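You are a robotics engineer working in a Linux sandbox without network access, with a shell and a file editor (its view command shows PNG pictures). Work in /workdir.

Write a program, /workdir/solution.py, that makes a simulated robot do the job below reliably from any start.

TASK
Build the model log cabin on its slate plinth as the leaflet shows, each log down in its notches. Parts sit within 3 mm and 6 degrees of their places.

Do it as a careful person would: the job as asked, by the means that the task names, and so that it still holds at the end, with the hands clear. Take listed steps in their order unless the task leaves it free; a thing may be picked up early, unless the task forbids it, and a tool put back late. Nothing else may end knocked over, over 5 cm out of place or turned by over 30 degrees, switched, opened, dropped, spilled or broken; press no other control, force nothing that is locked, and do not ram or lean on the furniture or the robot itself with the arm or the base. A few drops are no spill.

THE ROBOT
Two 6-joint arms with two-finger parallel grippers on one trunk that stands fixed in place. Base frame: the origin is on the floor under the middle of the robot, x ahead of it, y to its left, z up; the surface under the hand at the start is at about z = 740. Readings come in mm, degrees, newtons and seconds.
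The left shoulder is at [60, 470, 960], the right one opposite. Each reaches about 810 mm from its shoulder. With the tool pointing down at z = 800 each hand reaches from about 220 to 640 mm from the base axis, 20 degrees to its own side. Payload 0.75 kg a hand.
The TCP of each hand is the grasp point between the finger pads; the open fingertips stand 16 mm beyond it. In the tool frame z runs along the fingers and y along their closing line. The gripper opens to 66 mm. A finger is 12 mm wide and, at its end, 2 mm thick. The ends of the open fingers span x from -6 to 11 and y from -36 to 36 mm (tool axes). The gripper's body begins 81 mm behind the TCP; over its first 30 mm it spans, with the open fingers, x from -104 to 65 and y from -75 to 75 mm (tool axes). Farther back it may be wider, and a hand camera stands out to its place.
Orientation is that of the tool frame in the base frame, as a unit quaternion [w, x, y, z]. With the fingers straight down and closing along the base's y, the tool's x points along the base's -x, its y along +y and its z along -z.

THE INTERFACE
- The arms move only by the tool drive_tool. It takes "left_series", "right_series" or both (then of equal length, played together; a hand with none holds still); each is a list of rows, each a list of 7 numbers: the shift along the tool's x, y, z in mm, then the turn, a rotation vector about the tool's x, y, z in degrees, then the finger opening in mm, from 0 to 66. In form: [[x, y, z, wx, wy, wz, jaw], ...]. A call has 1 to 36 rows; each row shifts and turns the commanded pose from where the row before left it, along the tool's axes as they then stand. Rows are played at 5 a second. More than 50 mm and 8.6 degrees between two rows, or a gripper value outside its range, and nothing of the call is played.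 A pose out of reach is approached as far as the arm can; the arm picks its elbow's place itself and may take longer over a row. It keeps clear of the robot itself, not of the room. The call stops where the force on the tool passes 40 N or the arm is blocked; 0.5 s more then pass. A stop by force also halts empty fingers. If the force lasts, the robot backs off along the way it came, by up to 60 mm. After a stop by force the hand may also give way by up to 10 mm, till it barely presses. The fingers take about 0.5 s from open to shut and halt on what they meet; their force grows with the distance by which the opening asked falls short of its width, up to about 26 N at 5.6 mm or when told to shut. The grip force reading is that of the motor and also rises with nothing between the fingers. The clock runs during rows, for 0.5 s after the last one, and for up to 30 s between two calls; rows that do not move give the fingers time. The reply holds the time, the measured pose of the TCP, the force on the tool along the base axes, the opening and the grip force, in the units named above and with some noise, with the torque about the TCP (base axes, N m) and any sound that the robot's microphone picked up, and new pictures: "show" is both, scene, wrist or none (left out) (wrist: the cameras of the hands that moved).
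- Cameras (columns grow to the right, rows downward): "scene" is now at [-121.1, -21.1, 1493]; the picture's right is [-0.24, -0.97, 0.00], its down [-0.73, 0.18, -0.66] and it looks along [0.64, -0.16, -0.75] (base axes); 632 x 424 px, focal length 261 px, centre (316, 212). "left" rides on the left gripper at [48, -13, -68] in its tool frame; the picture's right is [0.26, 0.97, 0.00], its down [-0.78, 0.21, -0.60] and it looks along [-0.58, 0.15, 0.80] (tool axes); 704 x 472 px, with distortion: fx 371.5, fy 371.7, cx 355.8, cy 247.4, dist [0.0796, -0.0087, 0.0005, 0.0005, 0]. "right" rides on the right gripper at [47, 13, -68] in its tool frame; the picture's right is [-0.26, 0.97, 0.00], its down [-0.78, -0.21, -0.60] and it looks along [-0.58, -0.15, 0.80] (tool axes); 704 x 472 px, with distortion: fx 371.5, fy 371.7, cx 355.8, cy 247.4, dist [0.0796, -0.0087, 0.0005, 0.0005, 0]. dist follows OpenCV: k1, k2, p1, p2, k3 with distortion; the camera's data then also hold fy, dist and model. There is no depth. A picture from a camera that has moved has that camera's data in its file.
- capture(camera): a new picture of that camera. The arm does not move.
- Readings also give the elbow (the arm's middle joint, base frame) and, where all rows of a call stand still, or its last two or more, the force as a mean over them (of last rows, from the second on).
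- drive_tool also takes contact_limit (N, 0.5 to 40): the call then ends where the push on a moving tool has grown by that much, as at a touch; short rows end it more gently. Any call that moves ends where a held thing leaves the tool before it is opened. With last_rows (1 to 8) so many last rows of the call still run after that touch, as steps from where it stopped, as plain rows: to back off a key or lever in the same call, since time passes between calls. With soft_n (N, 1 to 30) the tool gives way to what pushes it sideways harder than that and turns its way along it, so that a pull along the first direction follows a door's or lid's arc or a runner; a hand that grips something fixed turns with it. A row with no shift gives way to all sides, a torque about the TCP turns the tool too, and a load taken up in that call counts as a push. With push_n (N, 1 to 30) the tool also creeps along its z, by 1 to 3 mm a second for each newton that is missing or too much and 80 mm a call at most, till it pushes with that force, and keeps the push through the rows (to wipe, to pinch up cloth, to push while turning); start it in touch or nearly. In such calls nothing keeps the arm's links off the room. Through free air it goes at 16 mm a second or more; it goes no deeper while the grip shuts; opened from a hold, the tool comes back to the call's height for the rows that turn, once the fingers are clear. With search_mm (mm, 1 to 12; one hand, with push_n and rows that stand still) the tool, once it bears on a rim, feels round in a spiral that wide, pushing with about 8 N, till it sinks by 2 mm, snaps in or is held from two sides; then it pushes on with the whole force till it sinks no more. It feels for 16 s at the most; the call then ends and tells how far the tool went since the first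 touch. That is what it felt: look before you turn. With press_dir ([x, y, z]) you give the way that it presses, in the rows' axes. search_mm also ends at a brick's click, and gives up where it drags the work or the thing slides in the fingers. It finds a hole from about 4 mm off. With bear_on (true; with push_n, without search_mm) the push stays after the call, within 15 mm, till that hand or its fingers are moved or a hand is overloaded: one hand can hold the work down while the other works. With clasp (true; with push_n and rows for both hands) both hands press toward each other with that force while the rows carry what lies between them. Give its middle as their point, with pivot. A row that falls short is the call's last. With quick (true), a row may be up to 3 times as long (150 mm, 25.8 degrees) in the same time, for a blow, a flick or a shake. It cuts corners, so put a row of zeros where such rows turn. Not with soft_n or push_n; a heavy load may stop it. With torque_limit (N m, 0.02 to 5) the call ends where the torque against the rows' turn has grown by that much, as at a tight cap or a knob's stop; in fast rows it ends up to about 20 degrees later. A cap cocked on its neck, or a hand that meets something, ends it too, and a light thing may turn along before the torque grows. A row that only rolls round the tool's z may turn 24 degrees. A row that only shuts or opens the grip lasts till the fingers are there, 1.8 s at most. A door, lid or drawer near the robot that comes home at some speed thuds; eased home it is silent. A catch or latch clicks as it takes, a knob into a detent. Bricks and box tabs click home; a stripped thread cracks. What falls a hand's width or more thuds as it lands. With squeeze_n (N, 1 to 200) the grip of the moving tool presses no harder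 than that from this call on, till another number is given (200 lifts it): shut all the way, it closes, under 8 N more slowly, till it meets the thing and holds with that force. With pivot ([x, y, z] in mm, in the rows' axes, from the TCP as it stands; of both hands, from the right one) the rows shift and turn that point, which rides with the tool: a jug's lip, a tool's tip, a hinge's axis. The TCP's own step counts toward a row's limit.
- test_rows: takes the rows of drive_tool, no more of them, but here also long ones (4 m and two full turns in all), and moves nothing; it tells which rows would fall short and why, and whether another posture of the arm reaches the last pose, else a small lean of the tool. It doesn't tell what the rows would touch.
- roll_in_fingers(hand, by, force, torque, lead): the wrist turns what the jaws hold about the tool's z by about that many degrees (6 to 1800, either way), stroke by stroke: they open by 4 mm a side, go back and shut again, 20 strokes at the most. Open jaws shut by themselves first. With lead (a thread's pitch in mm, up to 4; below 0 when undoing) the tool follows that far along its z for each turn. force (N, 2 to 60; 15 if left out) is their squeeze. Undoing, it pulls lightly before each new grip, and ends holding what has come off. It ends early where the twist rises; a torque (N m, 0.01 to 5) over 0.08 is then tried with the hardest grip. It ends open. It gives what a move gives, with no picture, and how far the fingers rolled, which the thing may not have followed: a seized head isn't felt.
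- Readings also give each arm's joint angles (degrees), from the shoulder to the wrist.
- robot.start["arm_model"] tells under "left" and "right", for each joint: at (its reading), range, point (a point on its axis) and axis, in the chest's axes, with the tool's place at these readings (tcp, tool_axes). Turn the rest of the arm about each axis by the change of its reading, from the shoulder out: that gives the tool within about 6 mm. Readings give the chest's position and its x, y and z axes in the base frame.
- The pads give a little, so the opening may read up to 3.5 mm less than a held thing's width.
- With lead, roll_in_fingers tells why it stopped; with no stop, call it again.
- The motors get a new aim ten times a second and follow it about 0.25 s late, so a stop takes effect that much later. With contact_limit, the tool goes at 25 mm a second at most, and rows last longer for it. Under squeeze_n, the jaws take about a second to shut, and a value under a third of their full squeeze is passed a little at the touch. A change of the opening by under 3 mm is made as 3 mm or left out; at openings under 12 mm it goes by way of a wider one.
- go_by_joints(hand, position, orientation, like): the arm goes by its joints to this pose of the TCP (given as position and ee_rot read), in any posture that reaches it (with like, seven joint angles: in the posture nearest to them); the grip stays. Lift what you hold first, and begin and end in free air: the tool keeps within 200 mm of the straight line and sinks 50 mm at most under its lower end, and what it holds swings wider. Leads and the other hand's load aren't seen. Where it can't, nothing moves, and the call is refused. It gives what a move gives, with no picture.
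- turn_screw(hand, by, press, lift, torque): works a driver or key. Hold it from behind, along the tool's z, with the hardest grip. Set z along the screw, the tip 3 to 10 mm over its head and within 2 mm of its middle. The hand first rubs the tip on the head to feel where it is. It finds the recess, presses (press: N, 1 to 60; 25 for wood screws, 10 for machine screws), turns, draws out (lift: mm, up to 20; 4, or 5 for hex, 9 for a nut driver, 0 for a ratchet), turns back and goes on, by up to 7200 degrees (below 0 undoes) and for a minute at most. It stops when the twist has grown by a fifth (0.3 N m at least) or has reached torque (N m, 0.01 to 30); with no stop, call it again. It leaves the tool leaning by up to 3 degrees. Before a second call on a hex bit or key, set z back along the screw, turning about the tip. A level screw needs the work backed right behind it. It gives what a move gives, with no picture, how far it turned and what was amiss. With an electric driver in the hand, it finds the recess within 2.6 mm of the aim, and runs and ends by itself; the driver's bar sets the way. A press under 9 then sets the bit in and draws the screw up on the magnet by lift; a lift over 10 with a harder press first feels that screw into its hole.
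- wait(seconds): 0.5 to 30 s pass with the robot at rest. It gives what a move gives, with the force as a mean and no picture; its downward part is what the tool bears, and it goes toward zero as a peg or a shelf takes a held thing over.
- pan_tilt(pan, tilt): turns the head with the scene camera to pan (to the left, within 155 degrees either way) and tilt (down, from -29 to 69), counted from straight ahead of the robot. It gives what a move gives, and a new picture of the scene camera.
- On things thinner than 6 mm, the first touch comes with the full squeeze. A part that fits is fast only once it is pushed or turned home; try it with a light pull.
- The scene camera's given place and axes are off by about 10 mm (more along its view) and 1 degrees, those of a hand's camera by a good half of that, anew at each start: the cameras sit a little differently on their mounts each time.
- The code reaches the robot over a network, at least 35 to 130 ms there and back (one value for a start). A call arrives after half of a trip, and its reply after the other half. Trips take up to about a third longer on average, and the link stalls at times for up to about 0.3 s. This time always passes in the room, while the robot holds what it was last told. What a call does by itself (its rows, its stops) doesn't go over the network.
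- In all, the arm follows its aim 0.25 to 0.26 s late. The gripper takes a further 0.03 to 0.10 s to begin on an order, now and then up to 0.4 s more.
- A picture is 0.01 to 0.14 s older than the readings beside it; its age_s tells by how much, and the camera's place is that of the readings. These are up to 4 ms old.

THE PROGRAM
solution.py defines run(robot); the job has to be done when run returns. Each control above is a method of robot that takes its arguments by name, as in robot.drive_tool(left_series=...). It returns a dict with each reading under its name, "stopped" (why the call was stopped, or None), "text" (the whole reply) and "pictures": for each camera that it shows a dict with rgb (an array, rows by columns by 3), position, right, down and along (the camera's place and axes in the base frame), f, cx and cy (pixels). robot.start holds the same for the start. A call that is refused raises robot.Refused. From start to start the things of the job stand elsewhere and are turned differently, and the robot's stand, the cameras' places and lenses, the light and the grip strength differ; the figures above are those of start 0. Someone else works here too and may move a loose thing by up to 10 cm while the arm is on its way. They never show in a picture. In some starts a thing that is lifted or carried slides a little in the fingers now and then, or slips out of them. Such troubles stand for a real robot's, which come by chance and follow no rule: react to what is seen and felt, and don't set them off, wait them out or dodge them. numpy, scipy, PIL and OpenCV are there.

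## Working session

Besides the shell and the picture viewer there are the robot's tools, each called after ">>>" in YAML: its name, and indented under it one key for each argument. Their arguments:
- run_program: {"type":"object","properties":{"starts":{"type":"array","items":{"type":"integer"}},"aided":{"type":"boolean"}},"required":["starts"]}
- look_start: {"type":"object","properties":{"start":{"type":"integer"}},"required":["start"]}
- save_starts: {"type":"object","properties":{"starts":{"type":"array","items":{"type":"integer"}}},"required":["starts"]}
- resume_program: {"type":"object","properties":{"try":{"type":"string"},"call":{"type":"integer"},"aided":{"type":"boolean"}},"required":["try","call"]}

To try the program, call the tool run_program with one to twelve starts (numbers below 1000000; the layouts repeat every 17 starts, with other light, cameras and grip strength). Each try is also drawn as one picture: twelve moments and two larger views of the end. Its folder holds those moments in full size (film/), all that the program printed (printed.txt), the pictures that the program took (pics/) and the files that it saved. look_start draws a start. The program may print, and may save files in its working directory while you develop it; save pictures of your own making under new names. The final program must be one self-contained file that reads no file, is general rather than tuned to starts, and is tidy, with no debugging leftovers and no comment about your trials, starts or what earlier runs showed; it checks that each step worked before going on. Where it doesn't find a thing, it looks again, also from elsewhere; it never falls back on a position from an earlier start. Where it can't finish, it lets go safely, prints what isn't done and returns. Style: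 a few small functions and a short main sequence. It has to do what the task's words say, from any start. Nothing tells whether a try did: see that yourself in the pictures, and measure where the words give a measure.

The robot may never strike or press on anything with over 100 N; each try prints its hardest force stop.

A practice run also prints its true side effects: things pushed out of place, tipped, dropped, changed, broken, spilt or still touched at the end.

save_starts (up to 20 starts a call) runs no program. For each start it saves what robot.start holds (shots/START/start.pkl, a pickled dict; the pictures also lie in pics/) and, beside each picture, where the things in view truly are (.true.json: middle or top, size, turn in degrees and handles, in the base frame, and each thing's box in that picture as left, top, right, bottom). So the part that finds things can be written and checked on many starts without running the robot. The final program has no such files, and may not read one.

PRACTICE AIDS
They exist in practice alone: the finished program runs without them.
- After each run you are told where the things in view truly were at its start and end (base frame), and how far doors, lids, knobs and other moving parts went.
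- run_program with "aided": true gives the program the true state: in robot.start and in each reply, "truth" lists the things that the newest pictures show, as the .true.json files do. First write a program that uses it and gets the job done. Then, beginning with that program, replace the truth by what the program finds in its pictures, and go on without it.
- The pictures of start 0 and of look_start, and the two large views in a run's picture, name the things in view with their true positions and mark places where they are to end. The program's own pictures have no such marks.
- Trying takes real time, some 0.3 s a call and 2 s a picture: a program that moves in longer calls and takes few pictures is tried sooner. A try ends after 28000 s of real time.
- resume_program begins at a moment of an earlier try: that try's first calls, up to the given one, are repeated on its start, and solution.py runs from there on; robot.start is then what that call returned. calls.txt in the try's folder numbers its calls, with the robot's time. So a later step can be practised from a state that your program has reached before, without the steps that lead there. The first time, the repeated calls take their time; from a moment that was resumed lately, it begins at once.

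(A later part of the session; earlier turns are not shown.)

>>> run_program:
  starts: [186,188,189,190,191,192,193,194,195]
  aided: true

```text
start 186: the program ran to its end; ended at 2355 s after 1694 calls; force stops 0; side effects: none; picture: runs/042_start186/film.png
truly, at the start (base frame, mm): cabin plinth middle [447.0, -215.0, 757.0], turned -97.0 degrees; short log middle [278.0, -434.0, 759.0], turned -94.0 degrees; long log middle [270.0, 148.0, 759.0], turned -87.0 degrees; short log middle [330.0, -437.0, 759.0], turned -94.0 degrees; long log middle [322.0, 150.0, 759.0], turned -87.0 degrees; short log middle [382.0, -441.0, 759.0], turned -94.0 degrees; long log middle [374.0, 152.0, 759.0], turned -87.0 degrees; short log middle [434.0, -444.0, 759.0], turned -94.0 degrees; long log middle [426.0, 155.0, 759.0], turned -87.0 degrees; short log middle [486.0, -447.0, 759.0], turned -94.0 degrees; long log middle [478.0, 157.0, 759.0], turned -87.0 degrees; short log middle [538.0, -450.0, 759.0], turned -94.0 degrees; long log middle [530.0, 159.0, 759.0], turned -87.0 degrees; gable middle [269.0, -588.0, 772.0], turned -94.0 degrees; gable middle [320.0, -591.0, 772.0], turned -94.0 degrees; long log middle [405.0, 32.0, 759.0], turned 3.0 degrees
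truly, at the end (base frame, mm): cabin plinth middle [447.0, -215.0, 757.0], turned -97.0 degrees; short log middle [465.0, -158.0, 806.0], turned 173.0 degrees; long log middle [498.0, -220.0, 797.0], turned -97.0 degrees; short log middle [452.0, -273.0, 806.0], turned 173.0 degrees; long log middle [419.0, -211.0, 777.0], turned -97.0 degrees; short log middle [452.0, -273.0, 767.0], turned 173.0 degrees; long log middle [419.0, -211.0, 797.0], turned -97.0 degrees; short log middle [465.0, -159.0, 767.0], turned 174.0 degrees; long log middle [499.0, -221.0, 816.0], turned 83.0 degrees; short log middle [451.0, -273.0, 787.0], turned 173.0 degrees; long log middle [419.0, -211.0, 816.0], turned -96.0 degrees; short log middle [465.0, -158.0, 787.0], turned 173.0 degrees; long log middle [460.0, -216.0, 851.0], turned 84.0 degrees; gable middle [466.0, -159.0, 839.0], turned 173.0 degrees; long log middle [498.0, -221.0, 777.0], turned 83.0 degrees; toy door middle [400.0, -209.0, 786.0], turned -96.0 degrees
Trouble: the fingers missed the short log
The cabin is built.

start 188: the program ran to its end; ended at 2118 s after 1616 calls; force stops 0; side effects: none; picture: runs/042_start188/film.png
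truly, at the start (base frame, mm): cabin plinth middle [416.0, -189.0, 757.0], turned -5.0 degrees; short log middle [270.0, -458.0, 759.0], turned -88.0 degrees; long log middle [261.0, 145.0, 759.0], turned -85.0 degrees; short log middle [322.0, -457.0, 759.0], turned -88.0 degrees; long log middle [313.0, 149.0, 759.0], turned -85.0 degrees; short log middle [374.0, -455.0, 759.0], turned -88.0 degrees; long log middle [365.0, 154.0, 759.0], turned -85.0 degrees; short log middle [426.0, -453.0, 759.0], turned -88.0 degrees; long log middle [417.0, 159.0, 759.0], turned -85.0 degrees; short log middle [478.0, -451.0, 759.0], turned -88.0 degrees; long log middle [468.0, 164.0, 759.0], turned -85.0 degrees; short log middle [530.0, -449.0, 759.0], turned -88.0 degrees; long log middle [520.0, 168.0, 759.0], turned -85.0 degrees; gable middle [275.0, -612.0, 772.0], turned -88.0 degrees; gable middle [327.0, -610.0, 772.0], turned -88.0 degrees; long log middle [402.0, 35.0, 759.0], turned 5.0 degrees
truly, at the end (base frame, mm): cabin plinth middle [416.0, -189.0, 757.0], turned -5.0 degrees; short log middle [359.0, -173.0, 806.0], turned 85.0 degrees; long log middle [420.0, -138.0, 777.0], turned 175.0 degrees; short log middle [474.0, -182.0, 806.0], turned 84.0 degrees; long log middle [420.0, -138.0, 797.0], turned 175.0 degrees; short log middle [359.0, -172.0, 787.0], turned 86.0 degrees; long log middle [413.0, -216.0, 797.0], turned 175.0 degrees; short log middle [475.0, -182.0, 787.0], turned 86.0 degrees; long log middle [420.0, -137.0, 816.0], turned -5.0 degrees; short log middle [360.0, -172.0, 767.0], turned 85.0 degrees; long log middle [413.0, -217.0, 816.0], turned -5.0 degrees; short log middle [474.0, -182.0, 767.0], turned 84.0 degrees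; long log middle [417.0, -176.0, 851.0], turned -5.0 degrees; gable middle [359.0, -172.0, 839.0], turned -95.0 degrees; long log middle [413.0, -217.0, 777.0], turned -5.0 degrees; toy door middle [411.0, -236.0, 786.0], turned -5.0 degrees
The cabin is built.

start 189: the program ran to its end; ended at 2181 s after 1563 calls; force stops 0; side effects: none; picture: runs/042_start189/film.png
truly, at the start (base frame, mm): cabin plinth middle [450.0, -311.0, 757.0], turned 174.0 degrees; short log middle [327.0, -549.0, 759.0], turned -93.0 degrees; long log middle [321.0, 83.0, 759.0], turned -97.0 degrees; short log middle [379.0, -551.0, 759.0], turned -93.0 degrees; long log middle [373.0, 77.0, 759.0], turned -97.0 degrees; short log middle [431.0, -554.0, 759.0], turned -93.0 degrees; long log middle [424.0, 71.0, 759.0], turned -97.0 degrees; short log middle [483.0, -556.0, 759.0], turned -93.0 degrees; long log middle [476.0, 65.0, 759.0], turned -97.0 degrees; short log middle [535.0, -559.0, 759.0], turned -93.0 degrees; long log middle [527.0, 59.0, 759.0], turned -97.0 degrees; short log middle [587.0, -562.0, 759.0], turned -93.0 degrees; long log middle [579.0, 53.0, 759.0], turned -97.0 degrees; gable middle [320.0, -702.0, 772.0], turned -93.0 degrees; gable middle [372.0, -705.0, 772.0], turned -93.0 degrees; long log middle [436.0, -53.0, 759.0], turned -7.0 degrees
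truly, at the end (base frame, mm): cabin plinth middle [450.0, -311.0, 757.0], turned 174.0 degrees; short log middle [507.0, -329.0, 806.0], turned 84.0 degrees; long log middle [453.0, -284.0, 777.0], turned 175.0 degrees; short log middle [392.0, -317.0, 767.0], turned 84.0 degrees; long log middle [445.0, -364.0, 797.0], turned 174.0 degrees; short log middle [507.0, -328.0, 767.0], turned 84.0 degrees; long log middle [453.0, -283.0, 797.0], turned 175.0 degrees; short log middle [391.0, -318.0, 787.0], turned 84.0 degrees; long log middle [446.0, -363.0, 816.0], turned 174.0 degrees; short log middle [507.0, -329.0, 787.0], turned 84.0 degrees; long log middle [454.0, -283.0, 816.0], turned 175.0 degrees; short log middle [392.0, -318.0, 806.0], turned 84.0 degrees; gable middle [391.0, -317.0, 839.0], turned 84.0 degrees; gable middle [507.0, -329.0, 839.0], turned -95.0 degrees; long log middle [445.0, -363.0, 777.0], turned -5.0 degrees; toy door middle [455.0, -265.0, 786.0], turned -6.0 degrees
The cabin is built.

start 190: the program ran to its end; ended at 2003 s after 1469 calls; force stops 0; side effects: none; picture: runs/042_start190/film.png
truly, at the start (base frame, mm): cabin plinth middle [379.0, -323.0, 757.0], turned -91.0 degrees; short log middle [227.0, -555.0, 759.0], turned -92.0 degrees; long log middle [225.0, 40.0, 759.0], turned -89.0 degrees; short log middle [279.0, -556.0, 759.0], turned -92.0 degrees; long log middle [277.0, 42.0, 759.0], turned -89.0 degrees; short log middle [331.0, -558.0, 759.0], turned -92.0 degrees; long log middle [332.0, 24.0, 759.0], turned 99.0 degrees; short log middle [383.0, -559.0, 759.0], turned -92.0 degrees; long log middle [381.0, 44.0, 759.0], turned -89.0 degrees; short log middle [435.0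, -561.0, 759.0], turned -92.0 degrees; long log middle [433.0, 45.0, 759.0], turned -89.0 degrees; short log middle [487.0, -562.0, 759.0], turned -92.0 degrees; long log middle [537.0, 58.0, 750.0], turned 92.0 degrees; gable middle [223.0, -709.0, 772.0], turned -92.0 degrees; gable middle [275.0, -710.0, 772.0], turned -92.0 degrees; long log middle [358.0, -79.0, 759.0], turned 1.0 degrees
truly, at the end (base frame, mm): cabin plinth middle [379.0, -323.0, 757.0], turned -91.0 degrees; short log middle [393.0, -265.0, 806.0], turned -2.0 degrees; long log middle [351.0, -322.0, 797.0], turned -91.0 degrees; short log middle [390.0, -381.0, 806.0], turned -2.0 degrees; long log middle [431.0, -324.0, 777.0], turned -92.0 degrees; short log middle [393.0, -265.0, 787.0], turned -1.0 degrees; long log middle [351.0, -323.0, 777.0], turned 88.0 degrees; short log middle [390.0, -381.0, 767.0], turned -1.0 degrees; long log middle [432.0, -325.0, 816.0], turned -92.0 degrees; short log middle [393.0, -265.0, 767.0], turned -1.0 degrees; long log middle [351.0, -322.0, 816.0], turned -91.0 degrees; short log middle [390.0, -381.0, 787.0], turned -1.0 degrees; long log middle [392.0, -323.0, 851.0], turned 88.0 degrees; gable middle [393.0, -266.0, 839.0], turned -2.0 degrees; long log middle [432.0, -324.0, 797.0], turned 89.0 degrees; toy door middle [333.0, -322.0, 786.0], turned 89.0 degrees
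The cabin is built.

start 191: the program ran to its end; ended at 2271 s after 1669 calls; force stops 0; side effects: none; picture: runs/042_start191/film.png
truly, at the start (base frame, mm): cabin plinth middle [431.0, -220.0, 757.0], turned -89.0 degrees; short log middle [280.0, -438.0, 759.0], turned -90.0 degrees; long log middle [270.0, 191.0, 759.0], turned -92.0 degrees; short log middle [332.0, -438.0, 759.0], turned -90.0 degrees; long log middle [322.0, 189.0, 759.0], turned -92.0 degrees; short log middle [384.0, -438.0, 759.0], turned -90.0 degrees; long log middle [374.0, 187.0, 759.0], turned -92.0 degrees; short log middle [436.0, -438.0, 759.0], turned -90.0 degrees; long log middle [426.0, 185.0, 759.0], turned -92.0 degrees; short log middle [488.0, -438.0, 759.0], turned -90.0 degrees; long log middle [478.0, 183.0, 759.0], turned -92.0 degrees; short log middle [540.0, -438.0, 759.0], turned -90.0 degrees; long log middle [565.0, 228.0, 758.0], turned -71.0 degrees; gable middle [280.0, -592.0, 772.0], turned -90.0 degrees; gable middle [332.0, -592.0, 772.0], turned -90.0 degrees; long log middle [395.0, 64.0, 759.0], turned -2.0 degrees
truly, at the end (base frame, mm): cabin plinth middle [431.0, -220.0, 757.0], turned -89.0 degrees; short log middle [442.0, -161.0, 806.0], turned -179.0 degrees; long log middle [483.0, -218.0, 777.0], turned -88.0 degrees; short log middle [444.0, -277.0, 787.0], turned -179.0 degrees; long log middle [482.0, -219.0, 797.0], turned -89.0 degrees; short log middle [444.0, -277.0, 767.0], turned -179.0 degrees; long log middle [402.0, -221.0, 797.0], turned 91.0 degrees; short log middle [442.0, -162.0, 767.0], turned -178.0 degrees; long log middle [483.0, -218.0, 816.0], turned -89.0 degrees; short log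 middle [441.0, -162.0, 787.0], turned -179.0 degrees; long log middle [403.0, -220.0, 816.0], turned 92.0 degrees; long log middle [444.0, -219.0, 851.0], turned -89.0 degrees; gable middle [442.0, -162.0, 839.0], turned 1.0 degrees; long log middle [403.0, -220.0, 777.0], turned 91.0 degrees; toy door middle [384.0, -221.0, 786.0], turned -88.0 degrees; cabin roof middle [443.0, -220.0, 857.0], turned -89.0 degrees
Trouble: the short log is not where it was
The cabin is built.

start 192: the program ran to its end; ended at 2187 s after 1617 calls; force stops 0; side effects: none; picture: runs/042_start192/film.png
truly, at the start (base frame, mm): cabin plinth middle [395.0, -306.0, 757.0], turned 96.0 degrees; short log middle [225.0, -564.0, 759.0], turned -88.0 degrees; long log middle [223.0, 66.0, 759.0], turned -89.0 degrees; short log middle [277.0, -562.0, 759.0], turned -88.0 degrees; long log middle [275.0, 67.0, 759.0], turned -89.0 degrees; short log middle [329.0, -560.0, 759.0], turned -88.0 degrees; long log middle [327.0, 68.0, 759.0], turned -89.0 degrees; short log middle [381.0, -558.0, 759.0], turned -88.0 degrees; long log middle [379.0, 69.0, 759.0], turned -89.0 degrees; short log middle [433.0, -556.0, 759.0], turned -88.0 degrees; long log middle [431.0, 70.0, 759.0], turned -89.0 degrees; short log middle [485.0, -554.0, 759.0], turned -88.0 degrees; long log middle [483.0, 71.0, 759.0], turned -89.0 degrees; gable middle [231.0, -718.0, 772.0], turned -88.0 degrees; gable middle [283.0, -716.0, 772.0], turned -88.0 degrees; long log middle [320.0, -72.0, 759.0], turned 1.0 degrees
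truly, at the end (base frame, mm): cabin plinth middle [395.0, -306.0, 757.0], turned 96.0 degrees; short log middle [389.0, -364.0, 806.0], turned 6.0 degrees; long log middle [423.0, -302.0, 777.0], turned -84.0 degrees; short log middle [377.0, -249.0, 806.0], turned 6.0 degrees; long log middle [344.0, -310.0, 777.0], turned -84.0 degrees; short log middle [378.0, -249.0, 767.0], turned 5.0 degrees; long log middle [343.0, -310.0, 797.0], turned -84.0 degrees; short log middle [390.0, -364.0, 767.0], turned 6.0 degrees; long log middle [423.0, -302.0, 797.0], turned -85.0 degrees; short log middle [377.0, -249.0, 787.0], turned 5.0 degrees; short log middle [389.0, -364.0, 787.0], turned 5.0 degrees; long log middle [384.0, -307.0, 851.0], turned 96.0 degrees; gable middle [378.0, -249.0, 839.0], turned 6.0 degrees; long log middle [423.0, -303.0, 816.0], turned 96.0 degrees; toy door middle [442.0, -301.0, 786.0], turned -84.0 degrees; cabin roof middle [384.0, -307.0, 857.0], turned 96.0 degrees
Trouble: the roof is not where it was
The cabin is built.

start 193: the program ran to its end; ended at 2498 s after 1793 calls; force stops 0; side effects: none; picture: runs/042_start193/film.png
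truly, at the start (base frame, mm): cabin plinth middle [404.0, -131.0, 757.0], turned 86.0 degrees; short log middle [274.0, -352.0, 759.0], turned -88.0 degrees; long log middle [271.0, 278.0, 759.0], turned -94.0 degrees; short log middle [326.0, -350.0, 759.0], turned -88.0 degrees; long log middle [312.0, 330.0, 759.0], turned 83.0 degrees; short log middle [378.0, -348.0, 759.0], turned -88.0 degrees; long log middle [375.0, 270.0, 759.0], turned -94.0 degrees; short log middle [430.0, -346.0, 759.0], turned -88.0 degrees; long log middle [426.0, 266.0, 759.0], turned -94.0 degrees; short log middle [482.0, -345.0, 759.0], turned -88.0 degrees; long log middle [478.0, 262.0, 759.0], turned -94.0 degrees; short log middle [534.0, -343.0, 759.0], turned -88.0 degrees; long log middle [576.0, 310.0, 757.0], turned -63.0 degrees; gable middle [280.0, -506.0, 772.0], turned -88.0 degrees; gable middle [332.0, -504.0, 772.0], turned -88.0 degrees; long log middle [391.0, 146.0, 759.0], turned -4.0 degrees
truly, at the end (base frame, mm): cabin plinth middle [404.0, -131.0, 757.0], turned 86.0 degrees; short log middle [387.0, -188.0, 806.0], turned 176.0 degrees; long log middle [432.0, -133.0, 816.0], turned -94.0 degrees; long log middle [432.0, -133.0, 797.0], turned 86.0 degrees; short log middle [388.0, -187.0, 767.0], turned 176.0 degrees; long log middle [353.0, -127.0, 777.0], turned -94.0 degrees; short log middle [387.0, -188.0, 787.0], turned 176.0 degrees; gable middle [388.0, -188.0, 839.0], turned -4.0 degrees; long log middle [432.0, -133.0, 777.0], turned 86.0 degrees; cabin roof middle [393.0, -129.0, 857.0], turned 86.0 degrees; toy chimney middle [397.0, -78.0, 899.0], turned 86.0 degrees; toy flagpole middle [469.0, -232.0, 823.0], turned -74.0 degrees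; short log board middle [407.0, -424.0, 744.0], turned -88.0 degrees; long log board middle [397.0, 209.0, 754.0], turned -94.0 degrees
Trouble: the long log is not where it was
The cabin is built.

start 194: the program ran to its end; ended at 3154 s after 2212 calls; force stops 0; side effects: none; picture: runs/042_start194/film.png
truly, at the start (base frame, mm): cabin plinth middle [371.0, -173.0, 757.0], turned 4.0 degrees; short log middle [230.0, -388.0, 759.0], turned -90.0 degrees; long log middle [225.0, 199.0, 759.0], turned -89.0 degrees; short log middle [282.0, -388.0, 759.0], turned -90.0 degrees; long log middle [275.0, 280.0, 759.0], turned 92.0 degrees; short log middle [334.0, -388.0, 759.0], turned -90.0 degrees; long log middle [329.0, 201.0, 759.0], turned -89.0 degrees; short log middle [386.0, -388.0, 759.0], turned -90.0 degrees; long log middle [381.0, 202.0, 759.0], turned -89.0 degrees; short log middle [438.0, -388.0, 759.0], turned -90.0 degrees; long log middle [433.0, 203.0, 759.0], turned -89.0 degrees; short log middle [490.0, -388.0, 759.0], turned -90.0 degrees; long log middle [557.0, 219.0, 750.0], turned 85.0 degrees; gable middle [230.0, -542.0, 772.0], turned -90.0 degrees; gable middle [282.0, -542.0, 772.0], turned -90.0 degrees; long log middle [418.0, 94.0, 759.0], turned -179.0 degrees
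truly, at the end (base frame, mm): cabin plinth middle [371.0, -173.0, 757.0], turned 4.0 degrees; short log middle [313.0, -165.0, 806.0], turned 94.0 degrees; long log middle [368.0, -120.0, 777.0], turned -176.0 degrees; long log middle [374.0, -200.0, 797.0], turned -176.0 degrees; short log middle [313.0, -165.0, 767.0], turned -86.0 degrees; long log middle [368.0, -121.0, 797.0], turned 4.0 degrees; short log middle [429.0, -156.0, 767.0], turned -86.0 degrees; long log middle [369.0, -121.0, 816.0], turned 4.0 degrees; long log middle [374.0, -201.0, 816.0], turned 4.0 degrees; short log middle [313.0, -164.0, 787.0], turned -86.0 degrees; long log middle [371.0, -161.0, 851.0], turned -177.0 degrees; gable middle [313.0, -165.0, 839.0], turned 94.0 degrees; long log middle [373.0, -200.0, 777.0], turned -175.0 degrees; cabin roof middle [371.0, -161.0, 857.0], turned 4.0 degrees; toy chimney middle [423.0, -158.0, 899.0], turned -86.0 degrees; toy flagpole middle [280.0, -252.0, 823.0], turned -65.0 degrees
Trouble: the right hand lost its part
Trouble: a chimney is out of place
Trouble: a part has come out of place
The cabin is built.

start 195: the program ran to its end; ended at 2050 s after 1538 calls; force stops 0; side effects: none; picture: runs/042_start195/film.png
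truly, at the start (base frame, mm): cabin plinth middle [415.0, -318.0, 757.0], turned -81.0 degrees; short log middle [244.0, -471.0, 759.0], turned -87.0 degrees; long log middle [211.0, 63.0, 759.0], turned -90.0 degrees; short log middle [282.0, -538.0, 759.0], turned -90.0 degrees; long log middle [263.0, 63.0, 759.0], turned -90.0 degrees; short log middle [334.0, -538.0, 759.0], turned -90.0 degrees; long log middle [315.0, 63.0, 759.0], turned -90.0 degrees; short log middle [386.0, -538.0, 759.0], turned -90.0 degrees; long log middle [367.0, 62.0, 759.0], turned -90.0 degrees; short log middle [438.0, -538.0, 759.0], turned -90.0 degrees; long log middle [419.0, 62.0, 759.0], turned -90.0 degrees; short log middle [490.0, -538.0, 759.0], turned -90.0 degrees; long log middle [480.0, 130.0, 759.0], turned -78.0 degrees; gable middle [230.0, -692.0, 772.0], turned -90.0 degrees; gable middle [311.0, -686.0, 772.0], turned 82.0 degrees; long log middle [295.0, -59.0, 759.0], turned 2.0 degrees
truly, at the end (base frame, mm): cabin plinth middle [415.0, -318.0, 757.0], turned -81.0 degrees; short log middle [418.0, -259.0, 806.0], turned 9.0 degrees; long log middle [426.0, -316.0, 851.0], turned -82.0 degrees; short log middle [435.0, -373.0, 806.0], turned 9.0 degrees; long log middle [387.0, -322.0, 777.0], turned -81.0 degrees; short log middle [418.0, -259.0, 787.0], turned 9.0 degrees; long log middle [466.0, -309.0, 797.0], turned -81.0 degrees; short log middle [435.0, -373.0, 767.0], turned 9.0 degrees; long log middle [387.0, -321.0, 797.0], turned -81.0 degrees; short log middle [418.0, -259.0, 767.0], turned 9.0 degrees; long log middle [466.0, -309.0, 816.0], turned -81.0 degrees; short log middle [435.0, -373.0, 787.0], turned 9.0 degrees; long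 log middle [387.0, -321.0, 816.0], turned 99.0 degrees; gable middle [418.0, -258.0, 839.0], turned -172.0 degrees; long log middle [466.0, -310.0, 777.0], turned 99.0 degrees; toy door middle [368.0, -325.0, 786.0], turned 99.0 degrees
The cabin is built.
```

```bash
cd /workdir; export OMP_NUM_THREADS=1 OPENBLAS_NUM_THREADS=1; python dev/score.py 042; ls runs/042_start194 | head -40
```

```text
042_start186 L16 END [] call 1694 | retries [7] | straightened 19 | passes 3
   MINE 0.5 0.5 0.8 0.3 1.2 0.5 0.9 1.0 0.2 0.8 0.8 0.9 0.9 1.9 0.2 1.8 0.8 0.5 0.2
   TRUE 1.1 1.3 1.2 0.8 1.6 1.6 1.8 0.8 1.3 1.7 0.8 1.0 - 1.7 1.0 1.1 - - - | yaw<=1 tilt<=0
   9:fingers missed short log call 758
042_start188 L1 END [] call 1616 | retries [] | straightened 19 | passes 3
   MINE 0.6 1.0 0.7 0.6 0.8 0.4 1.0 1.2 1.0 0.6 0.8 0.9 0.8 0.7 0.8 0.7 0.6 1.0 0.4
   TRUE 0.9 0.8 1.4 0.7 0.4 0.6 1.4 1.0 1.1 1.5 0.9 0.9 - 1.3 1.1 1.0 - - - | yaw<=1 tilt<=0
042_start189 L2 END [] call 1563 | retries [] | straightened 19 | passes 1
   MINE 0.8 1.1 1.1 0.9 1.5 0.7 0.4 0.8 0.7 0.4 0.5 0.2 0.3 1.5 0.7 1.2 0.7 0.7 0.5
   TRUE 1.0 1.5 0.6 0.8 0.9 0.8 1.0 0.5 1.4 0.9 1.6 1.3 - 1.0 1.2 1.6 - - - | yaw<=1 tilt<=0
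042_start190 L3 END [] call 1469 | retries [] | straightened 19 | passes 1
   MINE 0.5 0.3 0.3 0.6 0.6 0.6 0.8 0.5 0.5 0.7 0.2 0.9 0.5 1.0 0.4 1.0 0.5 1.0 0.3
   TRUE 0.5 0.8 0.6 0.6 0.5 0.8 0.7 0.6 0.7 1.0 1.4 0.8 - 1.6 1.4 0.9 - - - | yaw<=1 tilt<=0
042_start191 L4 END [] call 1669 | retries [] | straightened 19 | passes 4
   MINE 0.3 0.3 0.6 0.3 0.6 1.0 0.4 0.7 0.5 0.5 0.9 0.6 1.1 0.2 0.2 1.7 0.4 0.4 0.4
   TRUE 0.9 0.5 1.2 0.6 0.9 1.3 1.5 1.3 0.8 1.1 1.3 0.8 - 1.2 1.1 1.2 - - - | yaw<=1 tilt<=0
   4:short log is not where it was call 358
042_start192 L5 END [] call 1617 | retries [10] | straightened 19 | passes 1
   MINE 0.6 0.6 0.3 0.5 0.7 0.8 0.7 1.0 0.5 0.3 0.8 0.9 0.7 0.7 0.2 1.5 0.5 0.8 0.7
   TRUE 1.5 1.6 1.9 1.2 0.8 1.0 1.5 1.2 0.9 1.2 0.8 0.7 - 1.7 1.5 1.4 - - - | yaw<=1 tilt<=0
   16:roof is not where it was call 1277
042_start193 L6 END [] call 1793 | retries [6, 10] | straightened 19 | passes 4
   MINE 0.4 0.4 0.6 0.6 1.0 0.5 0.9 0.6 0.5 0.7 0.8 0.5 0.5 0.4 0.6 0.8 1.0 1.4 0.5
   TRUE 0.5 1.1 1.4 0.4 1.3 0.8 0.6 0.4 1.1 0.9 0.8 0.7 - 1.6 1.0 1.8 - - - | yaw<=0 tilt<=0
   15:long log is not where it was call 1346
042_start194 L7 END [] call 2212 | retries [] | straightened 21 | passes 5
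   MINE 0.9 1.0 0.4 1.3 0.6 0.6 0.6 1.0 0.3 0.5 0.2 0.2 0.6 1.3 0.5 2.0 1.2 1.4 0.2
   TRUE 1.3 0.8 1.0 0.9 0.8 1.1 0.8 1.4 1.4 1.0 1.8 1.3 - 1.4 1.3 1.1 - - - | yaw<=1 tilt<=0
   16:right hand lost its part call 1408 ; 17:a chimney is out of place call 1678 ; 17:a part has come out of place call 1861
042_start195 L8 END [] call 1538 | retries [] | straightened 19 | passes 1
   MINE 0.8 0.9 0.5 0.9 0.3 0.7 1.5 0.7 0.5 0.4 1.1 0.8 0.8 0.5 1.0 0.8 0.5 1.6 0.4
   TRUE 1.3 0.4 0.9 0.7 1.3 0.4 1.2 1.5 1.4 0.7 1.3 1.6 - 1.6 1.3 1.3 - - - | yaw<=1 tilt<=0
bench_1063.pkl
bench_1141.pkl
bench_1213.pkl
bench_1279.pkl
bench_1382.pkl
bench_1499.pkl
bench_153.pkl
bench_1573.pkl
bench_1942.pkl
bench_2023.pkl
bench_2106.pkl
bench_223.pkl
bench_300.pkl
bench_372.pkl
bench_444.pkl
bench_519.pkl
bench_621.pkl
bench_716.pkl
bench_784.pkl
bench_79.pkl
bench_861.pkl
bench_963.pkl
calls.txt
film
film.png
out.txt
pics
printed.txt
rec.pkl
solution.py
st
```

View /workdir/runs/042_start194/film.png

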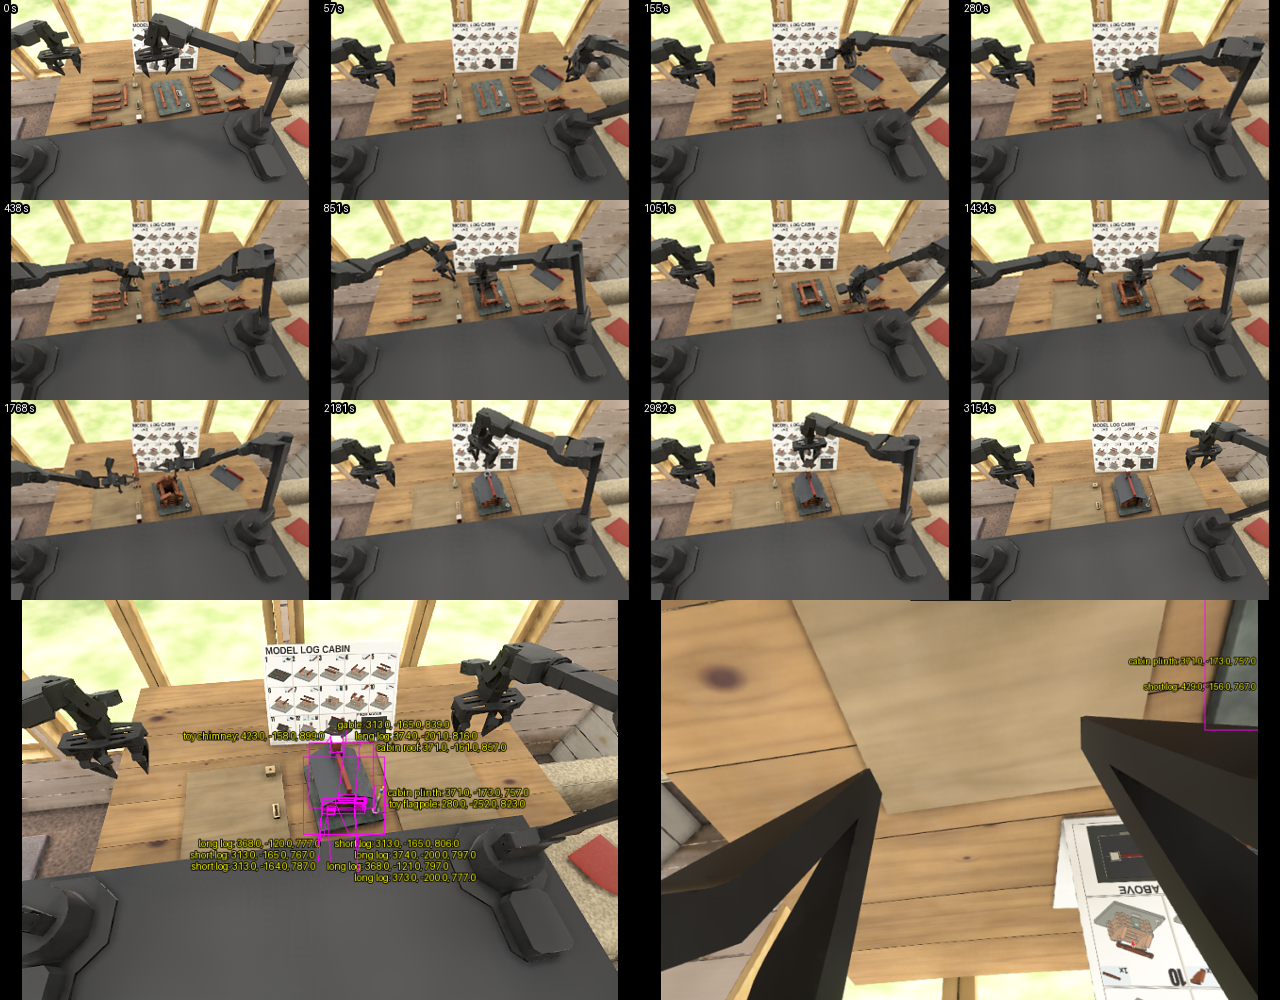

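```bash
cd /workdir; cp -r src dev/src_042; grep -v '^    ' runs/042_start194/out.txt | awk '/^STEP 15/{f=1} f' | cut -c1-220 | head -150
```

```text
STEP 15 long log call 1279 time 1730.5 cpu 208 18:31:14
plan left long log [562.85 223.04 749.35] cost 12.4 grip 45 jaw 36 [-24.81  65.23  50.76   3.6   64.33  68.82] [-0. -0. -1.] cant 0
  sides long log [0.77 0.76 0.57 0.77] [-5.23 -4.71 -4.58 -4.65] [ 1.    0.71 -0.   -0.71] 0
  seen 0.77 [-0.24 -0.06 -0.    0.   -0.   -0.01] call 1283
  gap 19.0 19.7
  seating inf direct inf onward 8.0
pass cost 16.1 grip 5 [ -40.78   47.63   94.28 -119.06   71.46  100.32] [ 38.69  41.22  92.14 120.67  58.32 -90.26] [368.92  17.37 943.34]
  hold 0.49 0.49 [-0.33  0.18 -1.12 -0.19 -0.4  -0.26] [ 0.56  0.42  0.   -0.07 -0.6  -0.09  0.01] call 1310
  gap 19.0 19.7
  seating 0.0 direct 0.0 onward 15.2
  watch [-62.93  26.75  87.31   6.76  27.15  53.02] [  44.23  254.01 -106.54]
  cabin 0.75 [-0.27  0.04 -0.25  0.07  0.03 -0.02] [-0.26 -0.38  0.23  0.08 -0.08  0.02]
  hold 0.73 0.74 [-0.18  0.06 -0.76 -0.08 -0.42 -0.28] call 1338
  aim: vs nominal [-0.3   0.06 -1.11 -0.08 -0.31 -0.28] seat [ 0.06 -0.    0.   -0.    0.    0.38] part [ 0.4  -1.74 39.45 -0.2  -0.37  0.5 ] rise 40.0
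  SUNK 1.5 caught 0 [-1.28  0.15  0.    0.46  0.21 -0.07]
  cabin 0.76 [-0.28 -0.11 -0.38  0.03  0.01  0.12] [-0.12 -0.22  0.21  0.05 -0.    0.04]
  hold 0.76 0.76 [-0.38 -0.02  0.19 -0.12  0.16  0.18] call 1357
  aim: vs nominal [-0.69  0.04 -0.92 -0.2  -0.16 -0.1 ] seat [ 0.24 -0.02  0.   -0.    0.    0.31] part [ 1.74 -0.39  1.19 -0.39 -0.04  0.4 ] rise 1.3
  STRAIGHTENED [ 0.61  0.08  0.56 -0.26  0.29  0.17]
INSPECT 15 long log 0.74 0.78 [ 0.43  0.11  0.28 -0.33  0.08  0.06] off 0.5 rise 0.4 call 1379
  ALL 0.7 0.3 0.3 0.9 0.6 0.7 0.6 0.8 1.3 0.5 0.5 0.5 0.2 1.0 0.4 0.5 tilt [ 0.   -0.16] z 739.9
STEP 16 roof call 1382 time 1860.5 cpu 216 18:34:15
plan right roof [ 468.73 -571.89  745.45] cost 0.9 grip 4 jaw 27 [-16.1   41.34  85.54   5.2   56.41 -47.02] [-0.03  0.05 -1.  ] cant 0
  seen 0.78 [-0.55 -0.42 -0.   -0.    0.    0.09] call 1386
  gap 11.3 11.4
STOPPED time: 1884.9
left_position: [338.7, 318.9, 982.7]
left_ee_rot: [0.005, 0.002, 1.0, -0.004]
left_wrist_force: [1.4, -0.2, 1.2]
left_ft_torque: [0.09, 0.05, 0.01]
left_finger_gap: 65.9
left_grip_force: 0.1
left_joint angles: [28.4, -6.3, 0.0, 112.2, 0.1, 73.4, 28.2]
left_elbow: [83.1, 458.1, 1265.1]
right_position: [478.9, -575.9, 845.5]
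right_ee_rot: [0.001, -0.242, 0.969, 0.045]
right_wrist_force: [1.6, 0.3, 0.0]
right_ft_torque: [-0.03, 0.07, 0.02]
right_finger_gap: 0.0
right_grip_force: 18.9
right_joint angles: [-16.3, 26.2, 0.0, 95.7, 5.2, 60.7, -46.9]
right_elbow: [237.9, -522.1, 1203.0]
right joints allow a turn about the tool's z of: [220.0, -120.0]
chest position: [0.0, -0.1, 959.9]
chest axes: [[1.0, 0.0, 0.0], [0.0, 1.0, 0.0], [0.0, 0.0, 1.0]]
head pan, tilt: [-9.7, 55.6]
stopped in row 4 (right hand): the held thing left the tool; the commanded pose is now the measured one
TROUBLE the right hand lost its part call 1408 
plinth 0.76 [ 0.36  0.39  0.11 -0.16 -0.    0.1 ]
  explain | leaflet 16748/17655 0.83 [ 586. -181.  745.] [ 0.01 -0.    1.  ]
  explain | roof 9505/1189 0.77 [ 471. -574.  746.] [0.   0.07 1.  ]
  explain | chimney 457/245 0.79 [237.  30. 749.] [ 0. -0.  1.]
  explain | flagpole 267/22 0.72 [477.  36. 749.] [0. 0. 1.]
survey leaflet 0.83 | roof 0.77 | chimney 0.79 | flagpole 0.72
INSPECT 15 long log 0.74 0.79 [ 0.39 -0.16  0.26 -0.38 -0.04  0.04] off 0.5 rise 0.4 call 1493
  ALL 0.7 0.4 0.3 0.8 0.6 0.8 0.6 0.8 1.3 0.5 0.5 0.5 0.3 0.8 0.5 0.5 tilt [-0.01 -0.01] z 740.0
INSPECT 12 door 0.66 0.77 [ 0.03 -0.66 -0.03 -0.15  0.03 -0.12] off 0.6 rise -0.0 call 1499
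  ALL 0.8 0.4 0.4 0.7 0.7 0.9 0.7 0.8 1.3 0.6 0.5 0.6 0.6 0.9 0.7 0.8 tilt [ 0.   -0.02] z 739.8
STEP 16 roof call 1499 time 2096.4 cpu 233 18:38:03
plan right roof [ 470.76 -574.74  745.12] cost 2.2 grip 2 jaw 27 [-22.05  37.84  93.63  22.88  45.57 -66.58] [ 0.18  0.2  -0.96] cant 0
  seen 0.77 [-0.81 -0.17 -0.   -0.    0.    0.04] call 1503
  gap 11.3 11.4
  seating 0.1 direct 0.1 onward inf
  watch [-64.15  26.11  88.06   8.3   26.66  50.79] [  20.12  251.14 -114.07]
  cabin 0.74 [0. 0. 0. 0. 0. 0.] [ 0.77  1.71 -0.67 -0.29  0.21 -0.02]
  hold 0.61 0.61 [-1.17  0.06  0.79 -0.06  0.26  0.09] call 1531
  aim: vs nominal [-1.02  0.06  1.07 -0.06  0.05  0.09] seat [ 0.01 -0.    0.   -0.    0.    0.07] part [-4.69 -1.94 35.34 -0.47  0.92  0.12] rise 37.3
  SUNK 0.9 caught 0 [ 0.23 -0.18  0.   -0.02 -0.27 -0.08]
  cabin 0.77 [0. 0. 0. 0. 0. 0.] [0.32 0.61 0.66 0.03 0.2  0.05]
  hold 0.64 0.64 [ 0.25 -0.06  0.01  0.01 -0.26  0.03] call 1548
  aim: vs nominal [-0.77  0.    1.09 -0.05 -0.21  0.12] seat [ 0.01 -0.    0.   -0.    0.    0.07] part [-0.45  0.14  0.82  0.04  0.01  0.12] rise 0.9
  STRAIGHTENED [ 0.77 -0.52  0.44 -0.07 -0.21 -0.01]
INSPECT 16 roof 0.79 0.80 [-0.12 -0.4   0.84  0.02  0.01  0.14] off 0.9 rise 0.9 call 1570
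  ALL 0.8 0.5 0.5 0.8 0.7 0.8 0.6 0.9 1.3 0.7 0.5 0.7 0.7 0.9 0.7 0.8 0.9 tilt [-0.   -0.03] z 739.8
STEP 17 chimney call 1573 time 2186.7 cpu 238 18:39:52
plan right chimney [236.77  30.5  749.3 ] cost 0.9 grip 12 jaw 42 [ 69.97  56.33  58.95   1.66  65.26 -16.58] [-0.  0. -1.] cant 0
  seen 0.82 [-0.09 -0.09  0.   -0.   -0.    0.03] call 1577
  gap 23.5 26.0
  seating 0.0 direct 0.0 onward 20.0
  watch [-44.84  37.05  67.75 -32.36  51.76  90.13] [-12.   265.04 -62.65]
  cabin 0.76 [ 0.15  0.66  0.44 -0.01 -0.1   0.02] [ 0.64 -2.99  4.31  0.86 -0.05 -0.12]
  hold 0.64 0.65 [ 2.14 -0.44 -2.2   0.02  2.   -0.37] call 1606
  aim: vs nominal [-1.25 -0.44 -4.39  0.01  1.31 -0.37] seat [-0.09 -0.13  0.83  0.02  0.01  0.05] part [-3.27 -1.73 45.96 -0.22  2.25  0.77] rise 45.7
  SUNK 0.1 caught 30 [-1.31  0.41  0.   -0.15  0.05  0.11]
  cabin 0.76 [-0.63  1.53  0.6   0.1   0.03  0.04] [-2.28 -1.35  3.23  0.45 -0.45  0.05]
  hold 0.68 0.68 [ 0.86 -0.23 -0.51  0.23  0.94 -0.08] call 1660
  aim: vs nominal [-0.39 -0.67 -4.9   0.24  2.26 -0.45] seat [ 0.46 -0.57  0.83  0.02  0.01 -0.4 ] part [-0.73  0.36  1.46  0.06  1.02  0.04] rise 0.9
  STRAIGHTENED [0.96 0.47 1.59 0.15 0.55 0.05]
INSPECT 17 chimney 0.80 0.82 [ 1.49 -2.09  0.75  0.19 -0.03 -0.67] off 2.7 rise 0.8 call 1678
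  ALL 0.9 0.4 0.5 0.7 0.5 0.9 0.8 0.9 1.3 0.8 0.6 0.7 0.8 0.9 0.8 0.8 2.2 tilt [ 0.   -0.02] z 739.9
TROUBLE a chimney is out of place call 1678 
plinth 0.77 [ 0.14 -0.13  0.09 -0.02 -0.    0.02]
  explain | leaflet 14212/14853 0.83 [ 586. -181.  745.] [ 0.02 -0.    1.  ]
  explain | flagpole 268/14 0.71 [477.  36. 749.] [0. 0. 1.]
survey chimney 0.75 | leaflet 0.83 | flagpole 0.72
INSPECT 16 roof 0.76 0.82 [ 1.8  -1.38  0.43  0.11  0.13 -0.57] off 2.4 rise 0.8 call 1754
  ALL 0.9 0.5 0.6 0.8 0.5 1.0 1.0 1.0 1.3 0.8 0.6 0.8 0.9 0.9 0.9 0.8 tilt [0.   0.01] z 740.0
plan right chimney [ 426.   -153.72  876.39] cost 2.8 grip 9 jaw 42 [ 28.12  29.31  85.82  35.14  55.7  102.3 ] [-0.02  0.5  -0.86] cant 0
  seen 0.84 [ 0.51 -0.4   0.   -0.    0.    0.59] call 1758
  gap 25.1 26.0
plan right roof [ 374.12 -156.49  826.48] cost 1.3 grip 4 jaw 27 [43.26 33.67 80.59  1.99 66.21 43.99] [-0.  0. -1.] cant 0
  seen 0.76 [ 0.15 -0.12 -0.   -0.   -0.    0.22] call 1807
  gap 11.3 11.4
INSPECT 15 long log 0.75 0.79 [ 1.09 -1.35  0.25 -0.32  0.03 -0.72] off 1.8 rise 0.3 call 1854
  ALL 0.9 0.4 0.2 0.6 0.5 1.0 0.9 0.8 1.1 0.8 1.4 0.9 0.3 2.1 1.3 1.8 tilt [-0.01 -0.01] z 740.0
INSPECT 12 door 0.65 0.77 [-0.04 -0.63 -0.02 -0.12  0.04 -0.08] off 0.6 rise -0.0 call 1861
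  ALL 0.8 0.4 0.3 0.6 0.6 1.0 0.9 0.9 0.9 0.8 1.4 1.2 0.6 2.4 1.6 1.6 tilt [-0.01 -0.02] z 739.9
TROUBLE a part has come out of place call 1861 
plinth 0.77 [-0.01 -0.4   0.15 -0.02  0.01 -0.05]
  explain | leaflet 18548/19186 0.83 [ 587. -181.  744.] [ 0.03 -0.    1.  ]
  explain | roof 7328/1167 0.72 [ 508. -550.  748.] [-0.07  0.01  1.  ] | roof 5682/320 0.46 [ 508. -550.  748.] [ 0.08 -0.01  1.  ]
  explain | chimney 924/278 0.78 [ 395. -468.  749.] [ 0. -0.  1.]
  explain | flagpole 256/30 0.71 [477.  36. 749.] [0. 0. 1.]
survey leaflet 0.82 | roof 0.74 | chimney 0.80 | flagpole 0.72
INSPECT 15 long log 0.74 0.80 [ 1.11 -1.57  0.44 -0.19 -0.04 -0.76] off 2.0 rise 0.5 call 1936
  ALL 0.7 0.5 0.3 0.5 0.6 1.0 0.8 0.8 1.0 0.8 1.8 1.0 0.4 2.6 1.3 2.0 tilt [-0.01 -0.  ] z 740.1
INSPECT 12 door 0.65 0.77 [ 0.01 -0.73 -0.04 -0.21  0.08 -0.08] off 0.6 rise -0.0 call 1942
  ALL 0.8 0.5 0.3 0.6 0.6 1.1 0.9 0.9 0.9 0.9 1.8 1.3 0.6 2.5 1.6 1.8 tilt [-0.01 -0.  ] z 740.0
STEP 16 roof call 1942 time 2815.0 cpu 270 18:50:42
plan right roof [ 507.95 -550.12  747.8 ] cost 2.0 grip 4 jaw 27 [-11.92  47.58  73.46   3.44  63.4    7.98] [-0.06  0.03 -1.  ] cant 0
  seen 0.80 [-0.77  0.07 -0.    0.    0.    0.15] call 1946
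  gap 11.3 11.4
  seating 0.0 direct 0.0 onward inf
  watch [-64.13  26.47  87.62   8.78  27.27  50.46] [  48.72  248.7  -102.21]
  cabin 0.71 [0. 0. 0. 0. 0. 0.] [ 0.12 -1.27  1.2   0.31 -0.06 -0.04]
  hold 0.62 0.62 [-0.81 -0.19  3.27  0.05 -0.59  0.06] call 1974
  aim: vs nominal [-0.76 -0.19  3.25  0.05 -0.76  0.06] seat [ 0.56 -1.2  -0.    0.    0.    0.  ] part [-3.5   0.06 34.68 -0.6  -0.05  0.25] rise 35.5
  SUNK 1.0 caught 0 [-0.28 -0.2   0.   -0.34  0.26  0.02]
  cabin 0.78 [0. 0. 0. 0. 0. 0.] [-0.56 -0.71  1.55  0.22 -0.25 -0.1 ]
  hold 0.68 0.68 [ 0.13  0.03 -0.55  0.06 -0.46  0.03] call 1994
  aim: vs nominal [-0.63 -0.16  2.69  0.12 -1.22  0.1 ] seat [ 0.56 -1.2  -0.    0.    0.    0.  ] part [ 0.73 -0.99  1.51  0.26 -0.74 -0.06] rise 3.0
  STRAIGHTENED [ 0.34 -0.18  0.59  0.52 -0.07 -0.07]
INSPECT 16 roof 0.78 0.80 [ 0.54 -0.91  0.61  0.07  0.07 -0.35] off 1.3 rise 0.8 call 2020
  ALL 0.8 0.7 0.4 0.7 0.5 1.1 0.9 1.0 1.0 1.0 1.8 1.3 0.7 2.5 1.6 1.8 1.3 tilt [ 0.   -0.01] z 740.0
STEP 17 chimney call 2023 time 2908.5 cpu 273 18:52:32
plan right chimney [ 395.18 -468.4   749.3 ] cost 1.9 grip 13 jaw 42 [ -1.25  28.26 110.98   2.17  41.2   -1.67] [ 0.  0. -1.] cant 0
  seen 0.81 [-0.21  0.25  0.   -0.    0.    0.14] call 2027
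  gap 25.1 26.0
  seating 0.0 direct 0.0 onward 20.0
  watch [-44.27  37.04  67.17 -32.4   52.32  90.52] [-19.18 264.49 -61.93]
  cabin 0.77 [-0.07  0.58  0.37  0.02 -0.02 -0.02] [ 0.23 -2.87  3.74  0.81 -0.07 -0.09]
  hold 0.71 0.71 [ 0.4   0.02 -0.72 -0.04  0.18  0.18] call 2054
  aim: vs nominal [ 0.58  0.02  0.18 -0.04  0.22  0.18] seat [ 0.66 -1.18  0.54  0.07  0.07 -0.43] part [-3.09  1.67 47.55 -0.04  0.3   0.28] rise 47.1
  SUNK 1.7 caught 0 [ 0.7   0.33  0.   -0.13  0.2   0.04]
  cabin 0.79 [0.43 0.58 0.25 0.05 0.03 0.  ] [ 0.09 -2.35  3.56  0.69 -0.15 -0.13]
  hold 0.71 0.71 [ 0.56  0.09  0.12 -0.07  0.79  0.06] call 2074
  aim: vs nominal [ 1.14  0.1   0.3  -0.11  1.01  0.24] seat [ 0.59 -1.07  0.55  0.07  0.07 -0.47] part [-0.22 -1.34  1.92  0.29  0.69 -0.5 ] rise 1.6
  STRAIGHTENED [ 0.22 -0.47  0.51  0.51  0.57 -0.14]
INSPECT 17 chimney 0.81 0.79 [ 0.37 -1.07  0.51  0.17  0.04 -0.11] off 1.3 rise 0.6 call 2103
  ALL 0.9 0.6 0.6 0.7 0.5 1.1 1.2 1.0 1.0 1.0 1.9 1.3 0.7 2.5 1.6 1.8 1.2 1.3 tilt [ 0. -0.] z 740.0
```

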